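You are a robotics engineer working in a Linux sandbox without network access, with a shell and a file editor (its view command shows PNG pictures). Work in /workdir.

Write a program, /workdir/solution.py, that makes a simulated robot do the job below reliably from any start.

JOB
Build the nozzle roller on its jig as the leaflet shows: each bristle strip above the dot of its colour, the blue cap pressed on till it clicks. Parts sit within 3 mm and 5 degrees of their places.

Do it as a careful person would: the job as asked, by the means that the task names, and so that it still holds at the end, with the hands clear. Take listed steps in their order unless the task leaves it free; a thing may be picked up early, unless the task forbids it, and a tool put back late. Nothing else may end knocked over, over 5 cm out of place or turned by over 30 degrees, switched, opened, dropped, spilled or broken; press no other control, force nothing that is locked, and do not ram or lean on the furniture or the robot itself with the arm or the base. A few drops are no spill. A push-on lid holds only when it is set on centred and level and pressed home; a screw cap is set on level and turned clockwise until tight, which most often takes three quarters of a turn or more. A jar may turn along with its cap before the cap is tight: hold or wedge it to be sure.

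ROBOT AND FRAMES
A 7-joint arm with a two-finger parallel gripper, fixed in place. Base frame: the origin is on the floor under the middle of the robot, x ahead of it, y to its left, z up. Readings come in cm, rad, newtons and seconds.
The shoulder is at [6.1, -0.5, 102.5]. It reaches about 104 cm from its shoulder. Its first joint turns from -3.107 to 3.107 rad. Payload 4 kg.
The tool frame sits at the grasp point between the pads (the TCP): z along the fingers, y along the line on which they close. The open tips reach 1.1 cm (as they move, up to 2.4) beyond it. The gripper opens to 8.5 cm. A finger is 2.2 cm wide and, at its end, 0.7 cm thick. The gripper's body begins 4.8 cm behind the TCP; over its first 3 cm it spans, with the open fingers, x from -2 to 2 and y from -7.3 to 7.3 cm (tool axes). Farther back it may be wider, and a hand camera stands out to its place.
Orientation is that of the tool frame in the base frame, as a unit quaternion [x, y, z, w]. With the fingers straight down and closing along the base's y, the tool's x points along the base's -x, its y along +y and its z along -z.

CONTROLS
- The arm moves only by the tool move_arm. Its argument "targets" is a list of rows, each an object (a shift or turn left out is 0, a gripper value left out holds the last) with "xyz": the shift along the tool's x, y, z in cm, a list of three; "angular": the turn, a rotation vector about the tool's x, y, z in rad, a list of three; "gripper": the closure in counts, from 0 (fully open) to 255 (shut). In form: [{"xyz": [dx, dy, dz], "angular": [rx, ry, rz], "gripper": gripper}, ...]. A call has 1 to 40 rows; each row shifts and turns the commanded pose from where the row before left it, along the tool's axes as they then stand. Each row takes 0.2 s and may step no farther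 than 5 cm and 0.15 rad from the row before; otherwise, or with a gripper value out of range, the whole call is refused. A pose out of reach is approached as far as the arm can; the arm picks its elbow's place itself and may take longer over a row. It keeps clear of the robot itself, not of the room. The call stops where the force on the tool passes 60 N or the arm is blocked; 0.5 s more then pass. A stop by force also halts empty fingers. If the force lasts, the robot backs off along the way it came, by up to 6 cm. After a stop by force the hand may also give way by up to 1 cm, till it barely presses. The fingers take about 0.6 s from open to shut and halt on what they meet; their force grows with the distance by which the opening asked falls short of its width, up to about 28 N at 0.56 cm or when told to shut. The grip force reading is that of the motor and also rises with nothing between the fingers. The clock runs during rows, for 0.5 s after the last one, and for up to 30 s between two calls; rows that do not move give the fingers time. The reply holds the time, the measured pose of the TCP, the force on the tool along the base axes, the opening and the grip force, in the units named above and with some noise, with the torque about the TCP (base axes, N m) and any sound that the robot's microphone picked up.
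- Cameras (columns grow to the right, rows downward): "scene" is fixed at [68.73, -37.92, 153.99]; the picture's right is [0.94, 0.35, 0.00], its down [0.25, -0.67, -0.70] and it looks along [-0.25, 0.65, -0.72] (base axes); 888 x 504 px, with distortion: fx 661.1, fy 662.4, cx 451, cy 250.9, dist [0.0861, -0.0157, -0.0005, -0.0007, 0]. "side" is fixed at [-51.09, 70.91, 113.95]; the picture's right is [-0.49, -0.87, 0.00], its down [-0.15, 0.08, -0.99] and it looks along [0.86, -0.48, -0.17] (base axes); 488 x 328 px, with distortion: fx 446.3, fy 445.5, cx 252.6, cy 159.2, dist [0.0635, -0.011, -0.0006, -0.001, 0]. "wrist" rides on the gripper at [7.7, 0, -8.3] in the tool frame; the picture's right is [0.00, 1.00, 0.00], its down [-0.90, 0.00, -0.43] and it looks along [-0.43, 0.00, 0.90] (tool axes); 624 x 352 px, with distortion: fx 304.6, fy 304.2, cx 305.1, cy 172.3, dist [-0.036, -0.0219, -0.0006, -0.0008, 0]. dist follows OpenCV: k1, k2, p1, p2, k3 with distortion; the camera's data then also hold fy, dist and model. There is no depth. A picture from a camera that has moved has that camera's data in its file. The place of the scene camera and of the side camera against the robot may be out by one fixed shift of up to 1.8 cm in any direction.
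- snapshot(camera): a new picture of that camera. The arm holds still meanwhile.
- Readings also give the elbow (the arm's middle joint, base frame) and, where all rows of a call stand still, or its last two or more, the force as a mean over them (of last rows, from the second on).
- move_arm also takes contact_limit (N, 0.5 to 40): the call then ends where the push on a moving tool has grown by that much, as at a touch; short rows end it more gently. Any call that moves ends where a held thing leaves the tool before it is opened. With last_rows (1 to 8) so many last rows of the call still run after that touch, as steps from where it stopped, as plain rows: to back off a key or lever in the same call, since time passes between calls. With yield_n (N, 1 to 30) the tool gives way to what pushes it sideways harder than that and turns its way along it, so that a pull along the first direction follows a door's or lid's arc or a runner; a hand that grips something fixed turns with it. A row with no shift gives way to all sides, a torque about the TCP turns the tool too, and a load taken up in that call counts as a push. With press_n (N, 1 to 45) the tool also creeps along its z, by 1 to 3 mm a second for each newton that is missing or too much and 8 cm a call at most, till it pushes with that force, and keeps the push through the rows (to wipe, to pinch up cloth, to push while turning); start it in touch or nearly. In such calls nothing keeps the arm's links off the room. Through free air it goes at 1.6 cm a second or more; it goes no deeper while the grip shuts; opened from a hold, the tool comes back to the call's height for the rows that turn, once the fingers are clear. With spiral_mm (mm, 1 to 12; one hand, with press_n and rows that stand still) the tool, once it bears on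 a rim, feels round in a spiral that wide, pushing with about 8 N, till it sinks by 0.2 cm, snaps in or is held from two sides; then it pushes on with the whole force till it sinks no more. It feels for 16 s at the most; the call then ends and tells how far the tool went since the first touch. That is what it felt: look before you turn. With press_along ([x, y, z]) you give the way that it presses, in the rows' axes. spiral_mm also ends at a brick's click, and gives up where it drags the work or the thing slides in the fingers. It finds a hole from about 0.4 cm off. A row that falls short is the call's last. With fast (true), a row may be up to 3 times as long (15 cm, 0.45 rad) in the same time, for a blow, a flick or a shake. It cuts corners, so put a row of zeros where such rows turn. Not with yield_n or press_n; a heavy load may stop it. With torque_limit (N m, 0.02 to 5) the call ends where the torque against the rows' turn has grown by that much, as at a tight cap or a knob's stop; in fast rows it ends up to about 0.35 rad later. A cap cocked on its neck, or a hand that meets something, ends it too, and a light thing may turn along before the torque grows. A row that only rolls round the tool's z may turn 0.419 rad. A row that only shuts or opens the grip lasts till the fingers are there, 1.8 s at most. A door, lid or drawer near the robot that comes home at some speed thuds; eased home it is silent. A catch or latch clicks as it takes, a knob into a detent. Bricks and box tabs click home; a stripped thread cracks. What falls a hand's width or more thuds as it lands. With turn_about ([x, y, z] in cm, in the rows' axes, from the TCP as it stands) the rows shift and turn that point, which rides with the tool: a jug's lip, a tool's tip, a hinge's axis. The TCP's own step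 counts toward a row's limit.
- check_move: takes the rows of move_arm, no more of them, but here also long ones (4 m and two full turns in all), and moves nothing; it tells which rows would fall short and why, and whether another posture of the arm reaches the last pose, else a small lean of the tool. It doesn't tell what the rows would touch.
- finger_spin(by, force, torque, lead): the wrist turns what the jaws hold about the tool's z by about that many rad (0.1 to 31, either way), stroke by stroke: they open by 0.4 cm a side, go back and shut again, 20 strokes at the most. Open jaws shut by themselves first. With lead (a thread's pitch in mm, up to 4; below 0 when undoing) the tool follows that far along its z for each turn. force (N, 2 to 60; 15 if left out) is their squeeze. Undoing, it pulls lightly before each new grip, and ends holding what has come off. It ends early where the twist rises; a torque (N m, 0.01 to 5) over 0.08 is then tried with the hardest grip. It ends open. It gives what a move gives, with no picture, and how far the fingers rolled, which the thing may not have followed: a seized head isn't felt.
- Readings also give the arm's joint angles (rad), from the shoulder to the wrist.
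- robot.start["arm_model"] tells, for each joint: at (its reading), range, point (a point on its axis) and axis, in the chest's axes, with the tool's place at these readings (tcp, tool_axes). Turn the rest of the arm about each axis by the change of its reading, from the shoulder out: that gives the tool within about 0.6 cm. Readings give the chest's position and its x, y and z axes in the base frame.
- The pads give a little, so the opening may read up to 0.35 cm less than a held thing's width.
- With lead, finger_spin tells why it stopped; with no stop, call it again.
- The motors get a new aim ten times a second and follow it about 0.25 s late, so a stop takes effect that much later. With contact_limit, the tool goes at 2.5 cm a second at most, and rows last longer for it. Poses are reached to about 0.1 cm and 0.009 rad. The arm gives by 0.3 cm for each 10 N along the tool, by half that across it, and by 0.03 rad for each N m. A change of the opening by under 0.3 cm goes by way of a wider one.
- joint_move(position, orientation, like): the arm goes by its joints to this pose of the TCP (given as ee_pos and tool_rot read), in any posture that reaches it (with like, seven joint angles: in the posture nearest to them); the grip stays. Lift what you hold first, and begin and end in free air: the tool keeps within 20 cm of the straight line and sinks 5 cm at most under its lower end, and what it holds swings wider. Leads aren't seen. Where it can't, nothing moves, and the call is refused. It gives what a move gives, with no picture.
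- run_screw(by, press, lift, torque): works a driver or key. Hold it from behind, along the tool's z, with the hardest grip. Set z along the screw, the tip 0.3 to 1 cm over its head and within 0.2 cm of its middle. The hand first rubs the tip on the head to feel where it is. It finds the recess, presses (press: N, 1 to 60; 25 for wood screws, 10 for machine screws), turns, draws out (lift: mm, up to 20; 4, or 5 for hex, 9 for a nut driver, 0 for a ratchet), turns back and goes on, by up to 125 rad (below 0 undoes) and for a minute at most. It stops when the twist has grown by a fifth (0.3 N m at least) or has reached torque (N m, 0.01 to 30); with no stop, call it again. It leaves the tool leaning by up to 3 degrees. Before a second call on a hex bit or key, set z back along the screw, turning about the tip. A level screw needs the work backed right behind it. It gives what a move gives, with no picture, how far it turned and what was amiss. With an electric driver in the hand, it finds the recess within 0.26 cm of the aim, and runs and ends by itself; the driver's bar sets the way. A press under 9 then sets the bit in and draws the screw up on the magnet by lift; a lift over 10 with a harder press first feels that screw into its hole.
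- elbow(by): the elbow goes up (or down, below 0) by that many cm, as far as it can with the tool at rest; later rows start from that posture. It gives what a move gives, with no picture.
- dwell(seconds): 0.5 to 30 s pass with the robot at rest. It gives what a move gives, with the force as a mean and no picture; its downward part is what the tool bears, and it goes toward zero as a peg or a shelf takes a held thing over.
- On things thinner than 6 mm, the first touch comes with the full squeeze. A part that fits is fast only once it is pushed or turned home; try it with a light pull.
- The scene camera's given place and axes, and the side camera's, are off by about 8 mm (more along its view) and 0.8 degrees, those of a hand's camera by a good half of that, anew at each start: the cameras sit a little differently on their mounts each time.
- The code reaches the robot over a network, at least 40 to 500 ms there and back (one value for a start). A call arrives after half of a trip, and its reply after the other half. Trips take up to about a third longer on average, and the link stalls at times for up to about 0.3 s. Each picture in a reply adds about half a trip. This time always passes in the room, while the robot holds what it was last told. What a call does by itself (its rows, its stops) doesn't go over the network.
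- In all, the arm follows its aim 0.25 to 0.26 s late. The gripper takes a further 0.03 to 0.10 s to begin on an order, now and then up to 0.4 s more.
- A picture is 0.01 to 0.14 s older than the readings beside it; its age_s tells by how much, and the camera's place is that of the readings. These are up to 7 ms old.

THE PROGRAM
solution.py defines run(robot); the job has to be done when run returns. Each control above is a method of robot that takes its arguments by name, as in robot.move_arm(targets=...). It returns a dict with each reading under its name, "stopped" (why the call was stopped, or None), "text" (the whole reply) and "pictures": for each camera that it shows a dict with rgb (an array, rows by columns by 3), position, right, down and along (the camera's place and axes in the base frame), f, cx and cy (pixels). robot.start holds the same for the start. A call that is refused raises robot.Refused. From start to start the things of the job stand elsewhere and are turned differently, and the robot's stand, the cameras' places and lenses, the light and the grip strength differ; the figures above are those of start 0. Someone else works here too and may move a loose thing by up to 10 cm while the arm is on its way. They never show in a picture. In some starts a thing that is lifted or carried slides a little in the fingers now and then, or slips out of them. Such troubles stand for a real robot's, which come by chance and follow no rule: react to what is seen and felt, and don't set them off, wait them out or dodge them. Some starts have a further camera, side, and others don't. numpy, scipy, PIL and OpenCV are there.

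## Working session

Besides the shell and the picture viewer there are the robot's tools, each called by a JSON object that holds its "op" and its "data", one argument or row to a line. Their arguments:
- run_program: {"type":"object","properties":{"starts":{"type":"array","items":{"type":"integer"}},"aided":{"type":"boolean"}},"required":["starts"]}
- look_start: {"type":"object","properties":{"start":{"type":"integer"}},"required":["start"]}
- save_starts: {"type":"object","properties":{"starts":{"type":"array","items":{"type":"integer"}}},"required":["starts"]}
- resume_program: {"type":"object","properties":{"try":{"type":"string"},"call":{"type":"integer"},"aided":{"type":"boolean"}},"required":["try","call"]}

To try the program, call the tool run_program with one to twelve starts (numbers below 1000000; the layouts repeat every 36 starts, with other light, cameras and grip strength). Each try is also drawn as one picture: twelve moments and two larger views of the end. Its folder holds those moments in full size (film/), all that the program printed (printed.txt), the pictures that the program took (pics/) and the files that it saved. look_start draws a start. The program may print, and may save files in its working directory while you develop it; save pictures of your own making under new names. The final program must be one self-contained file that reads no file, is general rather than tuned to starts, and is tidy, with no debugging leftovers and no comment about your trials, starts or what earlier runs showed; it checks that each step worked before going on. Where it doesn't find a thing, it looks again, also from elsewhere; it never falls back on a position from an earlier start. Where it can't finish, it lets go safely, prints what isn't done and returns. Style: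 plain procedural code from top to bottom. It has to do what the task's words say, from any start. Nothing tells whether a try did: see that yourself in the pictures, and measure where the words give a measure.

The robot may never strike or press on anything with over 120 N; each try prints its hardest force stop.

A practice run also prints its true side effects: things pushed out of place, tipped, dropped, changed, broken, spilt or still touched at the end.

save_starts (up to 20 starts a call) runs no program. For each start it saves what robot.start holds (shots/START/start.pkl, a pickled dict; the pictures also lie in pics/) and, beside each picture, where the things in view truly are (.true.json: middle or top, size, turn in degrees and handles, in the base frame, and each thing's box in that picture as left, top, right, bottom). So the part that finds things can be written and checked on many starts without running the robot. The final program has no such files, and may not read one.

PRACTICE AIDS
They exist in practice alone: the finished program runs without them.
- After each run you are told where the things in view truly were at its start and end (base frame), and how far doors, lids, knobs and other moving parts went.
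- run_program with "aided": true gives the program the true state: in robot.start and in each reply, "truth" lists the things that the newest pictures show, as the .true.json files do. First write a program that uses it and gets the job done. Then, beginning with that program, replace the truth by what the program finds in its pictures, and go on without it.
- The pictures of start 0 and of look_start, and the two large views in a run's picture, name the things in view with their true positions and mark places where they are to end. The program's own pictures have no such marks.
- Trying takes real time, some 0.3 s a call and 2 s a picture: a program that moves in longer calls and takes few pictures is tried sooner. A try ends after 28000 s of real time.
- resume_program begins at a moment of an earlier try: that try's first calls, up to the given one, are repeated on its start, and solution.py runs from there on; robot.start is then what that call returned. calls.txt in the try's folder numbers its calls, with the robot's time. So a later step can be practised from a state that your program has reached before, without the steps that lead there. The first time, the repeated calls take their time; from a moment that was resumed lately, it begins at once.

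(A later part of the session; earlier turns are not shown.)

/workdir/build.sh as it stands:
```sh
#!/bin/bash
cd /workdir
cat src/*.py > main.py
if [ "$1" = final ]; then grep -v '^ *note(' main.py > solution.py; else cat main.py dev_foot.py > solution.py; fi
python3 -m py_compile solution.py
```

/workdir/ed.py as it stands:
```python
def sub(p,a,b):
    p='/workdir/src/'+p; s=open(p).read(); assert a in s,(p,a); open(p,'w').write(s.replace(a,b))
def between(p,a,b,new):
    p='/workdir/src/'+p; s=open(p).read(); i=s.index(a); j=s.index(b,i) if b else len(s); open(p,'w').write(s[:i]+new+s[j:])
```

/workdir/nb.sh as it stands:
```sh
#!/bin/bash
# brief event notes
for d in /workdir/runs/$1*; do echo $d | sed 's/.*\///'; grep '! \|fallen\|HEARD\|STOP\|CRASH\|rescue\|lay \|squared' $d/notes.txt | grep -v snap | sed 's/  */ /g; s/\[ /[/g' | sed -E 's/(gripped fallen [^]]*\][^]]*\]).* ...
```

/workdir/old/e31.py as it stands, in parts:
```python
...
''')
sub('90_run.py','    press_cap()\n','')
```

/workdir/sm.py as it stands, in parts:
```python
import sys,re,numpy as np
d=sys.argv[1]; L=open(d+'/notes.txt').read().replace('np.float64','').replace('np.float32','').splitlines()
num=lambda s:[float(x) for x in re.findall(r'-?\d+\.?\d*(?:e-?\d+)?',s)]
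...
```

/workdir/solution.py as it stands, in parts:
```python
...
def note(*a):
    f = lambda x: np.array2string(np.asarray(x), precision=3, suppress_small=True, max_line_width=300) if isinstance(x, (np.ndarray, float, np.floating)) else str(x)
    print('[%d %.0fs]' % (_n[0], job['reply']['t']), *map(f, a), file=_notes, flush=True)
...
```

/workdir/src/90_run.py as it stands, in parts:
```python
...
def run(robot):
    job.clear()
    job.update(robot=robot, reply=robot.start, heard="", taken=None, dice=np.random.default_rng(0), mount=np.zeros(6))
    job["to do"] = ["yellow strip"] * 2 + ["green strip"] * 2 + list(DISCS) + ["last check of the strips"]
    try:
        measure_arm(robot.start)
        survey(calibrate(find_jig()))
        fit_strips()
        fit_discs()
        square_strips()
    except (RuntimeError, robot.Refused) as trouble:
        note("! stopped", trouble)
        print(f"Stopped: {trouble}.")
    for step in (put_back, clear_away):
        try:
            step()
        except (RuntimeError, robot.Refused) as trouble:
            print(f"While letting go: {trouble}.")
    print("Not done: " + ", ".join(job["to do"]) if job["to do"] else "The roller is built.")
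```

{"op": "run_program", "data": {
  "starts": [212,213,214,215,216,217,218,219,220,221,234,247]
}}

```text
start 212: the program ran to its end; ended at 519 s after 280 calls; force stops 0; side effects: none; picture: runs/039_start212/film.png
truly, at the start (base frame, cm): yellow bristle strip middle [37.8, 34.3, 78.5], turned -45.0 degrees; green bristle strip middle [44.9, 41.4, 78.5], turned -45.0 degrees; yellow bristle strip middle [48.4, 44.9, 78.5], turned -45.0 degrees; green bristle strip middle [41.4, 37.8, 78.5], turned -45.0 degrees; red thread guard middle [60.2, 21.0, 72.4], turned -129.0 degrees; white toothed pulley middle [38.0, 23.5, 72.6], turned 180.0 degrees; sealed bearing middle [66.9, 24.4, 72.4], turned -108.0 degrees; blue bearing cap middle [62.9, 27.5, 72.9], turned -143.0 degrees
truly, at the end (base frame, cm): yellow bristle strip middle [54.3, 34.7, 80.1], turned 135.0 degrees; green bristle strip middle [54.4, 31.8, 80.2], turned -135.0 degrees; yellow bristle strip middle [57.3, 31.7, 80.2], turned -45.0 degrees; green bristle strip middle [57.3, 34.8, 80.2], turned 46.0 degrees; red thread guard middle [55.9, 33.3, 86.6], turned -98.0 degrees; white toothed pulley middle [55.8, 33.3, 87.7], turned -180.0 degrees; sealed bearing middle [55.9, 33.2, 88.7], turned -97.0 degrees; blue bearing cap middle [55.9, 33.2, 89.4], turned -135.0 degrees; leaflet middle [61.8, 52.0, 86.8], turned -44.0 degrees; red scrap tray middle [30.3, 48.7, 73.2], turned -45.0 degrees; electric cross screwdriver middle [34.6, 68.5, 87.9], turned -45.0 degrees
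truly, parts that move: way bar (green end pushed in: it drives in; red: o slides from -5 (shut) to 5 (open) mm: -5 at the start, -5 to -5 on the way, -5 at the end; electric cross screwdriver shaft turns from 0 (shut) to 360 (open) degrees: 0 at the start, 0 to 0 on the way, 0 at the end
The roller is built.

start 213: the program ran to its end; ended at 519 s after 267 calls; force stops 0; side effects: none; picture: runs/039_start213/film.png
truly, at the start (base frame, cm): yellow bristle strip middle [44.9, 13.1, 78.5], turned -45.0 degrees; green bristle strip middle [52.0, 20.2, 78.5], turned -45.0 degrees; yellow bristle strip middle [55.5, 23.7, 78.5], turned -45.0 degrees; green bristle strip middle [48.4, 16.6, 78.5], turned -45.0 degrees; red thread guard middle [74.2, 7.0, 72.4], turned 1.0 degrees; white toothed pulley middle [82.4, 5.5, 72.6], turned 84.0 degrees; sealed bearing middle [59.9, -0.3, 72.4], turned 53.0 degrees; blue bearing cap middle [72.2, 14.0, 72.9], turned 150.0 degrees
truly, at the end (base frame, cm): yellow bristle strip middle [61.5, 13.5, 80.2], turned 135.0 degrees; green bristle strip middle [61.4, 10.6, 80.2], turned -136.0 degrees; yellow bristle strip middle [64.4, 10.6, 80.2], turned -45.0 degrees; green bristle strip middle [64.4, 13.5, 80.2], turned 45.0 degrees; red thread guard middle [62.9, 12.1, 86.6], turned 1.0 degrees; white toothed pulley middle [62.9, 12.0, 87.7], turned 103.0 degrees; sealed bearing middle [63.0, 12.0, 88.7], turned 79.0 degrees; blue bearing cap middle [62.9, 12.0, 89.4], turned 148.0 degrees; leaflet middle [72.7, 29.3, 86.8], turned -45.0 degrees; red scrap tray middle [37.3, 27.4, 73.2], turned -45.0 degrees; electric cross screwdriver middle [41.6, 47.3, 87.9], turned -45.0 degrees
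truly, parts that move: way bar (green end pushed in: it drives in; red: o slides from -5 (shut) to 5 (open) mm: -5 at the start, -5 to -5 on the way, -5 at the end; electric cross screwdriver shaft turns from 0 (shut) to 360 (open) degrees: 0 at the start, 0 to 0 on the way, 0 at the end
The roller is built.

start 214: the program ran to its end; ended at 932 s after 444 calls; force stops 0; side effects: none; picture: runs/039_start214/film.png
truly, at the start (base frame, cm): yellow bristle strip middle [41.4, 37.8, 78.5], turned -45.0 degrees; green bristle strip middle [48.4, 44.9, 78.5], turned -45.0 degrees; yellow bristle strip middle [52.0, 48.4, 78.5], turned -45.0 degrees; green bristle strip middle [44.9, 41.4, 78.5], turned -45.0 degrees; red thread guard middle [61.5, 12.1, 72.4], turned -84.0 degrees; white toothed pulley middle [70.8, 23.7, 72.6], turned -81.0 degrees; sealed bearing middle [66.2, 30.5, 72.4], turned 165.0 degrees; blue bearing cap middle [47.7, 20.9, 72.9], turned -143.0 degrees
truly, at the end (base frame, cm): yellow bristle strip middle [57.9, 38.3, 80.2], turned 135.0 degrees; green bristle strip middle [57.9, 35.3, 80.2], turned -135.0 degrees; yellow bristle strip middle [60.9, 35.3, 80.1], turned -45.0 degrees; green bristle strip middle [60.9, 38.2, 80.2], turned 44.0 degrees; red thread guard middle [59.4, 36.8, 86.6], turned -55.0 degrees; white toothed pulley middle [59.4, 36.7, 87.7], turned -56.0 degrees; sealed bearing middle [59.4, 36.7, 88.7], turned 169.0 degrees; blue bearing cap middle [59.4, 36.8, 89.4], turned -127.0 degrees; leaflet middle [64.4, 56.6, 86.8], turned -46.0 degrees; red scrap tray middle [33.8, 52.2, 73.2], turned -45.0 degrees; electric cross screwdriver middle [38.1, 72.1, 87.9], turned -45.0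 degrees
truly, parts that move: way bar (green end pushed in: it drives in; red: o slides from -5 (shut) to 5 (open) mm: -5 at the start, -5 to -5 on the way, -5 at the end; electric cross screwdriver shaft turns from 0 (shut) to 360 (open) degrees: 0 at the start, 0 to 0 on the way, 0 at the end
The roller is built.

start 215: the program ran to its end; ended at 510 s after 265 calls; force stops 0; side effects: none; picture: runs/039_start215/film.png
truly, at the start (base frame, cm): yellow bristle strip middle [62.6, 11.7, 78.5], turned -135.0 degrees; green bristle strip middle [69.6, 4.6, 78.5], turned -135.0 degrees; yellow bristle strip middle [73.2, 1.1, 78.5], turned -135.0 degrees; green bristle strip middle [66.1, 8.1, 78.5], turned -135.0 degrees; red thread guard middle [67.3, -14.6, 72.4], turned -35.0 degrees; white toothed pulley middle [47.1, 2.7, 72.6], turned 74.0 degrees; sealed bearing middle [57.2, 4.7, 72.4], turned 111.0 degrees; blue bearing cap middle [57.4, -16.6, 72.9], turned -144.0 degrees
truly, at the end (base frame, cm): yellow bristle strip middle [63.0, -4.8, 80.2], turned 46.0 degrees; green bristle strip middle [60.1, -4.9, 80.2], turned 135.0 degrees; yellow bristle strip middle [60.0, -7.8, 80.2], turned -136.0 degrees; green bristle strip middle [63.0, -7.9, 80.2], turned -45.0 degrees; red thread guard middle [61.5, -6.4, 86.6], turned 19.0 degrees; white toothed pulley middle [61.6, -6.4, 87.7], turned 127.0 degrees; sealed bearing middle [61.5, -6.3, 88.7], turned 116.0 degrees; blue bearing cap middle [61.5, -6.4, 89.4], turned -124.0 degrees; leaflet middle [76.1, -20.5, 86.8], turned -135.0 degrees; red scrap tray middle [76.9, 19.2, 73.2], turned -135.0 degrees; electric cross screwdriver middle [96.8, 14.9, 87.9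], turned -135.0 degrees
truly, parts that move: way bar (green end pushed in: it drives in; red: o slides from -5 (shut) to 5 (open) mm: -5 at the start, -5 to -5 on the way, -5 at the end; electric cross screwdriver shaft turns from 0 (shut) to 360 (open) degrees: 0 at the start, 0 to 0 on the way, 0 at the end
The roller is built.

start 216: the program ran to its end; ended at 572 s after 269 calls; force stops 0; side effects: none; picture: runs/039_start216/film.png
truly, at the start (base frame, cm): yellow bristle strip middle [41.4, 23.7, 78.5], turned -45.0 degrees; green bristle strip middle [48.4, 30.8, 78.5], turned -45.0 degrees; yellow bristle strip middle [52.0, 34.3, 78.5], turned -45.0 degrees; green bristle strip middle [44.9, 27.2, 78.5], turned -45.0 degrees; red thread guard middle [35.7, 21.4, 72.4], turned 20.0 degrees; white toothed pulley middle [65.2, 30.9, 72.6], turned -9.0 degrees; sealed bearing middle [60.8, 33.3, 72.4], turned -138.0 degrees; blue bearing cap middle [57.5, 5.7, 72.9], turned -56.0 degrees
truly, at the end (base frame, cm): yellow bristle strip middle [57.9, 24.1, 80.2], turned 136.0 degrees; green bristle strip middle [57.9, 21.2, 80.2], turned -136.0 degrees; yellow bristle strip middle [60.9, 21.2, 80.2], turned -46.0 degrees; green bristle strip middle [60.8, 24.1, 80.2], turned 45.0 degrees; red thread guard middle [59.4, 22.7, 86.6], turned 24.0 degrees; white toothed pulley middle [59.4, 22.6, 87.7], turned -9.0 degrees; blue bearing cap middle [59.4, 22.6, 89.4], turned -1.0 degrees; leaflet middle [73.6, 37.2, 86.8], turned -45.0 degrees; red scrap tray middle [33.8, 38.0, 73.2], turned -45.0 degrees; electric cross screwdriver middle [38.1, 57.9, 87.9], turned -45.0 degrees
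truly, parts that move: way bar (green end pushed in: it drives in; red: o slides from -5 (shut) to 5 (open) mm: -5 at the start, -5 to -5 on the way, -5 at the end; electric cross screwdriver shaft turns from 0 (shut) to 360 (open) degrees: 0 at the start, 0 to 0 on the way, 0 at the end
The roller is built.

start 217: the program ran to its end; ended at 837 s after 371 calls; force stops 0; side effects: none; picture: runs/039_start217/film.png
truly, at the start (base frame, cm): yellow bristle strip middle [44.9, 34.3, 78.5], turned -45.0 degrees; green bristle strip middle [52.0, 41.4, 78.5], turned -45.0 degrees; yellow bristle strip middle [55.5, 44.9, 78.5], turned -45.0 degrees; green bristle strip middle [48.4, 37.8, 78.5], turned -45.0 degrees; red thread guard middle [65.0, 20.3, 72.4], turned -1.0 degrees; white toothed pulley middle [55.4, 52.4, 72.6], turned -146.0 degrees; sealed bearing middle [61.6, 43.6, 72.4], turned 173.0 degrees; blue bearing cap middle [75.6, 30.9, 72.9], turned -31.0 degrees; red belt middle [22.6, 53.0, 74.1], turned -45.0 degrees
truly, at the end (base frame, cm): yellow bristle strip middle [61.4, 34.7, 80.1], turned 136.0 degrees; green bristle strip middle [61.4, 31.8, 80.1], turned -136.0 degrees; yellow bristle strip middle [64.5, 31.8, 80.1], turned -44.0 degrees; green bristle strip middle [64.4, 34.8, 80.2], turned 45.0 degrees; red thread guard middle [63.0, 33.2, 86.6], turned -25.0 degrees; white toothed pulley middle [63.0, 33.2, 87.7], turned -149.0 degrees; sealed bearing middle [63.0, 33.2, 88.7], turned 170.0 degrees; blue bearing cap middle [62.9, 33.2, 89.4], turned -20.0 degrees; leaflet middle [77.1, 47.8, 86.8], turned -45.0 degrees; red scrap tray middle [37.3, 48.6, 73.2], turned -45.0 degrees; electric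 cross screwdriver middle [41.7, 68.5, 87.9], turned -45.0 degrees
truly, parts that move: way bar (green end pushed in: it drives in; red: o slides from -5 (shut) to 5 (open) mm: -5 at the start, -5 to -5 on the way, -5 at the end; electric cross screwdriver shaft turns from 0 (shut) to 360 (open) degrees: 0 at the start, 0 to 0 on the way, 0 at the end
The roller is built.

start 218: the program ran to its end; ended at 538 s after 269 calls; force stops 0; side effects: none; picture: runs/039_start218/film.png
truly, at the start (base frame, cm): yellow bristle strip middle [46.0, -12.5, 78.5], turned -90.0 degrees; green bristle strip middle [56.0, -12.5, 78.5], turned -90.0 degrees; yellow bristle strip middle [61.0, -12.5, 78.5], turned -90.0 degrees; green bristle strip middle [51.0, -12.5, 78.5], turned -90.0 degrees; red thread guard middle [46.6, -41.0, 72.4], turned 92.0 degrees; white toothed pulley middle [47.3, -25.1, 72.6], turned 67.0 degrees; sealed bearing middle [54.7, -6.9, 72.4], turned -153.0 degrees; blue bearing cap middle [41.5, -27.5, 72.9], turned -40.0 degrees; electric cross screwdriver middle [67.9, 14.0, 87.9], turned -90.0 degrees; leaflet middle [72.4, -15.2, 86.8], turned -91.0 degrees; red scrap tray middle [50.8, 3.0, 73.2], turned -90.0 degrees; way bar (green end pushed in: it drives in; red: o middle [68.4, 14.0, 82.8], slid to -0.5 (shut -0.5, open 0.5); red belt middle [43.4, 16.5, 74.1], turned -90.0 degrees
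truly, at the end (base frame, cm): yellow bristle strip middle [58.0, -23.9, 80.2], turned 90.0 degrees; green bristle strip middle [55.9, -26.0, 80.2], turned 180.0 degrees; yellow bristle strip middle [57.9, -28.1, 80.2], turned -91.0 degrees; green bristle strip middle [60.1, -26.1, 80.2], turned -1.0 degrees; red thread guard middle [58.0, -26.0, 86.6], turned 86.0 degrees; white toothed pulley middle [58.0, -26.0, 87.7], turned 42.0 degrees; sealed bearing middle [58.0, -26.0, 88.7], turned 141.0 degrees; blue bearing cap middle [58.0, -26.0, 89.4], turned -49.0 degrees; leaflet middle [72.4, -15.2, 86.8], turned -91.0 degrees; red scrap tray middle [50.8, 3.0, 73.2], turned -90.0 degrees; electric cross screwdriver middle [67.9, 14.0, 87.9], turned -90.0 degrees
truly, parts that move: way bar (green end pushed in: it drives in; red: o slides from -5 (shut) to 5 (open) mm: -5 at the start, -5 to -5 on the way, -5 at the end; electric cross screwdriver shaft turns from 0 (shut) to 360 (open) degrees: 0 at the start, 0 to 0 on the way, 0 at the end
The roller is built.

start 219: the program ran to its end; ended at 529 s after 267 calls; force stops 0; side effects: none; picture: runs/039_start219/film.png
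truly, at the start (base frame, cm): yellow bristle strip middle [48.4, 30.8, 78.5], turned -45.0 degrees; green bristle strip middle [55.5, 37.8, 78.5], turned -45.0 degrees; yellow bristle strip middle [59.0, 41.4, 78.5], turned -45.0 degrees; green bristle strip middle [52.0, 34.3, 78.5], turned -45.0 degrees; red thread guard middle [68.7, 18.3, 72.4], turned 108.0 degrees; white toothed pulley middle [65.3, 9.3, 72.6], turned 114.0 degrees; sealed bearing middle [55.2, 22.3, 72.4], turned 24.0 degrees; blue bearing cap middle [56.5, 28.9, 72.9], turned 13.0 degrees
truly, at the end (base frame, cm): yellow bristle strip middle [64.9, 31.2, 80.2], turned 135.0 degrees; green bristle strip middle [65.0, 28.2, 80.2], turned -134.0 degrees; yellow bristle strip middle [67.9, 28.2, 80.2], turned -45.0 degrees; green bristle strip middle [68.0, 31.2, 80.1], turned 45.0 degrees; red thread guard middle [66.5, 29.7, 86.6], turned 49.0 degrees; white toothed pulley middle [66.4, 29.7, 87.7], turned 131.0 degrees; sealed bearing middle [66.5, 29.7, 88.7], turned 19.0 degrees; blue bearing cap middle [66.5, 29.7, 89.4], turned -56.0 degrees; leaflet middle [77.5, 42.5, 86.8], turned -40.0 degrees; red scrap tray middle [40.9, 45.1, 73.2], turned -45.0 degrees; electric cross screwdriver middle [45.2, 65.0, 87.9], turned -45.0 degrees
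truly, parts that move: way bar (green end pushed in: it drives in; red: o slides from -5 (shut) to 5 (open) mm: -5 at the start, -5 to -5 on the way, -5 at the end; electric cross screwdriver shaft turns from 0 (shut) to 360 (open) degrees: 0 at the start, 0 to 0 on the way, 0 at the end
The roller is built.

start 220: the program ran to its end; ended at 711 s after 312 calls; force stops 0; side effects: none; picture: runs/039_start220/film.png
truly, at the start (base frame, cm): yellow bristle strip middle [44.9, 34.3, 78.5], turned -45.0 degrees; green bristle strip middle [52.0, 41.4, 78.5], turned -45.0 degrees; yellow bristle strip middle [55.5, 44.9, 78.5], turned -45.0 degrees; green bristle strip middle [48.4, 37.8, 78.5], turned -45.0 degrees; red thread guard middle [53.9, 24.6, 72.4], turned 64.0 degrees; white toothed pulley middle [65.7, 42.3, 72.6], turned 1.0 degrees; sealed bearing middle [64.7, 11.5, 72.4], turned 70.0 degrees; blue bearing cap middle [68.8, 21.8, 72.9], turned 62.0 degrees
truly, at the end (base frame, cm): yellow bristle strip middle [61.5, 34.7, 80.2], turned 135.0 degrees; green bristle strip middle [61.5, 31.7, 80.1], turned -135.0 degrees; yellow bristle strip middle [64.4, 31.8, 80.2], turned -45.0 degrees; green bristle strip middle [64.5, 34.7, 80.2], turned 44.0 degrees; red thread guard middle [62.9, 33.3, 86.6], turned 99.0 degrees; white toothed pulley middle [62.9, 33.2, 87.7], turned -45.0 degrees; sealed bearing middle [62.9, 33.2, 88.7], turned 41.0 degrees; blue bearing cap middle [62.9, 33.2, 89.4], turned 76.0 degrees; leaflet middle [74.9, 47.6, 86.8], turned -47.0 degrees; red scrap tray middle [37.3, 48.7, 73.2], turned -45.0 degrees; electric cross screwdriver middle [41.6, 68.5, 87.9], turned -45.0 degrees
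truly, parts that move: way bar (green end pushed in: it drives in; red: o slides from -5 (shut) to 5 (open) mm: -5 at the start, -5 to -5 on the way, -5 at the end; electric cross screwdriver shaft turns from 0 (shut) to 360 (open) degrees: 0 at the start, 0 to 0 on the way, 0 at the end
The roller is built.

start 221: the program ran to its end; ended at 516 s after 269 calls; force stops 0; side effects: none; picture: runs/039_start221/film.png
truly, at the start (base frame, cm): yellow bristle strip middle [44.9, 20.2, 78.5], turned -45.0 degrees; green bristle strip middle [52.0, 27.2, 78.5], turned -45.0 degrees; yellow bristle strip middle [55.5, 30.8, 78.5], turned -45.0 degrees; green bristle strip middle [48.4, 23.7, 78.5], turned -45.0 degrees; red thread guard middle [38.6, 17.1, 72.4], turned -57.0 degrees; white toothed pulley middle [74.0, 15.2, 72.6], turned 77.0 degrees; sealed bearing middle [62.0, -4.7, 72.4], turned 154.0 degrees; blue bearing cap middle [65.4, 5.2, 72.9], turned 90.0 degrees
truly, at the end (base frame, cm): yellow bristle strip middle [61.5, 20.6, 80.2], turned 134.0 degrees; green bristle strip middle [61.5, 17.6, 80.2], turned -134.0 degrees; yellow bristle strip middle [64.4, 17.6, 80.2], turned -45.0 degrees; green bristle strip middle [64.4, 20.6, 80.2], turned 45.0 degrees; red thread guard middle [62.9, 19.1, 86.6], turned -63.0 degrees; white toothed pulley middle [63.0, 19.1, 87.7], turned 77.0 degrees; sealed bearing middle [63.0, 19.1, 88.7], turned 174.0 degrees; blue bearing cap middle [62.9, 19.1, 89.4], turned 98.0 degrees; leaflet middle [75.8, 30.5, 86.8], turned -44.0 degrees; red scrap tray middle [37.3, 34.5, 73.2], turned -45.0 degrees; electric cross screwdriver middle [41.6, 54.4, 87.9], turned -45.0 degrees
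truly, parts that move: way bar (green end pushed in: it drives in; red: o slides from -5 (shut) to 5 (open) mm: -5 at the start, -5 to -5 on the way, -5 at the end; electric cross screwdriver shaft turns from 0 (shut) to 360 (open) degrees: 0 at the start, 0 to 0 on the way, 0 at the end
The roller is built.

start 234: the program ran to its end; ended at 876 s after 371 calls; force stops 0; side effects: none; picture: runs/039_start234/film.png
truly, at the start (base frame, cm): yellow bristle strip middle [48.4, 16.6, 78.5], turned -45.0 degrees; green bristle strip middle [55.5, 23.7, 78.5], turned -45.0 degrees; yellow bristle strip middle [59.1, 27.2, 78.5], turned -45.0 degrees; green bristle strip middle [52.0, 20.1, 78.5], turned -45.0 degrees; red thread guard middle [79.1, 8.7, 72.4], turned 121.0 degrees; white toothed pulley middle [69.9, 22.0, 72.6], turned 102.0 degrees; sealed bearing middle [55.2, 4.6, 72.4], turned -135.0 degrees; blue bearing cap middle [71.8, 2.2, 72.9], turned -19.0 degrees
truly, at the end (base frame, cm): yellow bristle strip middle [65.0, 17.0, 80.2], turned 136.0 degrees; green bristle strip middle [64.9, 14.1, 80.1], turned -136.0 degrees; yellow bristle strip middle [67.9, 14.1, 80.2], turned -46.0 degrees; green bristle strip middle [68.0, 17.0, 80.2], turned 44.0 degrees; red thread guard middle [66.5, 15.6, 86.6], turned 126.0 degrees; white toothed pulley middle [66.5, 15.6, 87.7], turned 88.0 degrees; sealed bearing middle [66.5, 15.6, 88.7], turned -136.0 degrees; blue bearing cap middle [66.5, 15.6, 89.4], turned -14.0 degrees; leaflet middle [80.6, 30.2, 86.8], turned -45.0 degrees; red scrap tray middle [40.9, 31.0, 73.2], turned -45.0 degrees; electric cross screwdriver middle [45.2, 50.8, 87.9], turned -45.0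 degrees
truly, parts that move: way bar (green end pushed in: it drives in; red: o slides from -5 (shut) to 5 (open) mm: -5 at the start, -5 to -5 on the way, -5 at the end; electric cross screwdriver shaft turns from 0 (shut) to 360 (open) degrees: 0 at the start, 0 to 0 on the way, 0 at the end
The roller is built.

start 247: the program ran to its end; ended at 556 s after 265 calls; force stops 0; side effects: none; picture: runs/039_start247/film.png
truly, at the start (base frame, cm): yellow bristle strip middle [48.4, 47.0, 78.5], turned -135.0 degrees; green bristle strip middle [55.5, 39.9, 78.5], turned -135.0 degrees; yellow bristle strip middle [59.0, 36.4, 78.5], turned -135.0 degrees; green bristle strip middle [52.0, 43.5, 78.5], turned -135.0 degrees; red thread guard middle [31.2, 32.6, 72.4], turned 90.0 degrees; white toothed pulley middle [38.4, 24.3, 72.6], turned 95.0 degrees; sealed bearing middle [45.5, 3.8, 72.4], turned -108.0 degrees; blue bearing cap middle [23.0, 31.8, 72.9], turned -24.0 degrees
truly, at the end (base frame, cm): yellow bristle strip middle [48.8, 30.5, 80.2], turned 45.0 degrees; green bristle strip middle [45.9, 30.5, 80.2], turned 136.0 degrees; yellow bristle strip middle [45.9, 27.5, 80.2], turned -134.0 degrees; green bristle strip middle [48.9, 27.4, 80.1], turned -45.0 degrees; red thread guard middle [47.4, 29.0, 86.6], turned 91.0 degrees; white toothed pulley middle [47.4, 29.0, 87.7], turned 106.0 degrees; blue bearing cap middle [47.4, 29.0, 89.4], turned -33.0 degrees; leaflet middle [63.5, 22.7, 86.8], turned -141.0 degrees; red scrap tray middle [62.8, 54.6, 73.2], turned -135.0 degrees; electric cross screwdriver middle [82.7, 50.3, 87.9], turned -135.0 degrees
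truly, parts that move: way bar (green end pushed in: it drives in; red: o slides from -5 (shut) to 5 (open) mm: -5 at the start, -5 to -5 on the way, -5 at the end; electric cross screwdriver shaft turns from 0 (shut) to 360 (open) degrees: 0 at the start, 0 to 0 on the way, 0 at the end
The roller is built.
```

```bash
cd /workdir; ./nb.sh 039 | grep -v squared; grep -A3 'plan bearing' runs/039_start247/notes.txt | cut -c1-160 | sed 's/np.float64//g'
```

```text
039_start212
039_start213
039_start214
36 STOP stopped in row 27: the held thing left the tool [-3.8 6.7 32. ]
36 HEARD thud
42 ! strip not in 0
63 fallen 0.86 0.02 [-14.90 9.25 1.20] [0.99 -0.14 0.01] -1.
63 rescue 3.99 0.82 1.3 False [-1.47 0. 7.93] [-0.24 0.03 -0.97 ]
69 gripped fallen 0.86 [-0.1, 0.2, -0.5] [-0.00 0.01 0.08]
70 lay 8.87 [-15.03 1.50 3.60] [0.47 0.39 -0.78]
74 ! strip not in 1
93 fallen 0.94 0.04 [-13.26 -0.00 0.25] [0.3 -0.95 -0.00] -0.09
93 rescue 6.18 2.3 1.3 True [1.15 2.15 11.62 ] [-0.23 0.73 -0.64]
100 gripped fallen 2.38 [0.5, -1.0, 4.2] [0.18 -0.06 0.05]
303 STOP stopped in row 18: the held thing left the tool [0.6 1.5 21.8]
303 HEARD thud
311 ! disc lost bearing
338 ! inspected bearing 0.43 [5.48 32.88 1.06] [0.96 -0.25 0. ]
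360 ! inspected bearing 0.76 [0.74 -4.56 1.6 ] [0. 0. 1.]
039_start215
039_start216
039_start217
59 STOP stopped in row 6: the held thing left the tool [3.2 12.5 17. ]
66 ! strip not in 0
85 fallen 0.88 0.00 [3.01 13.46 6.47] [-0.00 0.00 1. ] 0.00
85 rescue 0. 0.82 1.3 True [-0.53 0. 12.55] [0.00 -0.26 -0.96]
91 gripped fallen 0.9 [-0.1, 1.0, -0.3] [-0.00 0.07 -0.09]
132 STOP stopped in row 1: the held thing left the tool [-6.8 12.4 17.1]
140 ! strip not in 0
160 fallen 0.91 0.00 [-7.04 13.43 6.51] [-0.00 0.01 -1. ] -0.01
160 rescue 2.26 2.3 1.3 True [1.15 1.46 12.51] [-0.26 0.01 -0.96]
166 gripped fallen 2.35 [0.8, -0.5, 0.4] [-0.07 0.03 0.06]
039_start218
039_start219
039_start220
175 ! inspected guard 0.96 [-9.65 -8.06 0.45 ] [0. 0. 1.]
039_start221
039_start234
178 ! inspected pulley 0.92 [7.08 2.15 1.20] [0.24 -0.41 0.87]
178 ! turn inf None None
178 ! push -15.27 [5.59 5.06 4.14] [4.5 -7.79 0. ] [-0.13 -0.49 -0.86]
185 ! pushed [4.61 -7.93 0.08] [0.8, 1.0, 0.5]
206 ! inspected pulley 0.92 [7.08 2.16 1.20] [0.24 -0.41 0.87]
206 ! turn inf None None
206 ! push -15.37 [5.41 4.85 4.15 ] [4.5 -7.79 0. ] [0.00 -0.44 -0.89]
212 ! pushed [4.50 -7.87 0.10] [0.7, 0.0, -0.1]
233 ! inspected pulley 0.92 [6.96 2.07 0.6 ] [0. 0. 1.]
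233 ! push -17.10 [8.14 5.56 2.85 ] [-0. -13. 0.] [-0.25 -0.53 -0.80]
239 ! pushed [0.15 -12.93 0.28] [-0.9, 0.0, 2.9]
260 ! inspected pulley 0.87 [6.43 -9.68 0.6 ] [0. 0. 1.]
039_start247
[180 381s] plan bearing [ 16.48  -19.055   0.   ] ((4.349671228698949), ((0.17453292519943295), (0.3490658503988659), 3.6))
[183 391s] disc fit bearing 0.88 0.75 [ 0.009 -0.081  0.001] [-0. -0. -0.]
[183 391s] disc fit bearing 0.878 0.771 [0.139 0.039 0.001] [-0. -0. -0.]
[183 391s] disc fit bearing 0.227 0.062 [-0.44   0.335  0.   ] [0. 0. 0.]
```

```bash
cd /workdir && cat > p.py <<'EOF'
from ed import sub, between
sub('90_run.py', '''    except (RuntimeError, robot.Refused) as trouble:
        note("! stopped", trouble)''', '''    except Exception as trouble:
        note("! stopped", trouble)''')
sub('90_run.py', '''        except (RuntimeError, robot.Refused) as trouble:
            print(f"While''', '''        except Exception as trouble:
            print(f"While''')
EOF
python3 p.py; cp -r src old/src_039; ./build.sh final; python3 lint.py; grep -n '#' solution.py | cut -c1-150; grep -n 'open(\|print(\|import \|truth\|pickle' solution.py; awk 'length > 120' solution.py | wc -l; tail -22 solution.py; md5sum solution.py
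```

```text
unused top: [] dups: []
19:# Sizes of the workpieces and fixtures; heights count from the bench top.
20:BENCH_HEIGHT = 72.0             # first guess only, the jig fit measures it
28:STRIP_RADIUS = 0.98             # from the core's axis to the back of a seated strip
29:STRIP_PINCH = np.array([1.75, 0.0, 10.4])     # the middle of the patch that the pads hold
33:NEXT_STATION = 36.0             # the hand keeps off the bench beyond this, on the rack's side
35:LEAFLET_MARK = np.array([1.45, -10.1, 4.8])   # the blue middle of its top view, from the middle of its lower edge
41:SEAL_INNER, SEAL_OUTER, SEAL_TOP = 0.6, 0.94, 0.72    # the bearing's black ring
43:# Hue, spread of hue (degrees) and least saturation.
47:# The wrist camera in the tool frame, and how far its view is tipped toward the fingers.
50:LOOK_HEIGHT = 6.0               # how far above its grasp the hand stops to look at a part
51:PLAN_STEP = 0.15                # grid of the bench plan on which the round parts are sought
53:job = {}                        # the robot, its last reply and all that has been measured
66:# ---------------------------------------------------------------- geometry
145:# ---------------------------------------------------------------- pictures
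282:# ---------------------------------------------------------------- room for the hand
425:# ---------------------------------------------------------------- moving
704:# ---------------------------------------------------------------- looking
741:# ---------------------------------------------------------------- finding the jig and its surroundings
1053:# ---------------------------------------------------------------- the bristle strips
1054:# A strip's frame lies in the middle of the lower edge of its foot's back, x toward the bristles, z up.
1153:        send([{"gripper": 245}, {}])        # a pinch light enough to slide
1224:# ---------------------------------------------------------------- the round parts
1225:# A round part's frame lies in the middle of its underside, z up.
1509:# ---------------------------------------------------------------- finding a strip that has fallen
1634:# ---------------------------------------------------------------- picking up a strip that has fallen
1728:# ---------------------------------------------------------------- a round part that has gone astray
1843:# ---------------------------------------------------------------- the job
9:import itertools
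11:import cv2
12:import numpy as np
13:from scipy import ndimage
14:from scipy.optimize import least_squares
15:from scipy.spatial.transform import Rotation
1907:        print(f"Stopped: {trouble}.")
1912:            print(f"While letting go: {trouble}.")
1913:    print("Not done: " + ", ".join(job["to do"]) if job["to do"] else "The roller is built.")
0
def clear_away():
    rise_to(SHAFT_TOP + 13)


def run(robot):
    job.clear()
    job.update(robot=robot, reply=robot.start, heard="", taken=None, dice=np.random.default_rng(0), mount=np.zeros(6))
    job["to do"] = ["yellow strip"] * 2 + ["green strip"] * 2 + list(DISCS) + ["last check of the strips"]
    try:
        measure_arm(robot.start)
        survey(calibrate(find_jig()))
        fit_strips()
        fit_discs()
        square_strips()
    except Exception as trouble:
        print(f"Stopped: {trouble}.")
    for step in (put_back, clear_away):
        try:
            step()
        except Exception as trouble:
            print(f"While letting go: {trouble}.")
    print("Not done: " + ", ".join(job["to do"]) if job["to do"] else "The roller is built.")
cbdbcb3f146bedf006a6432dec854780  solution.py
```

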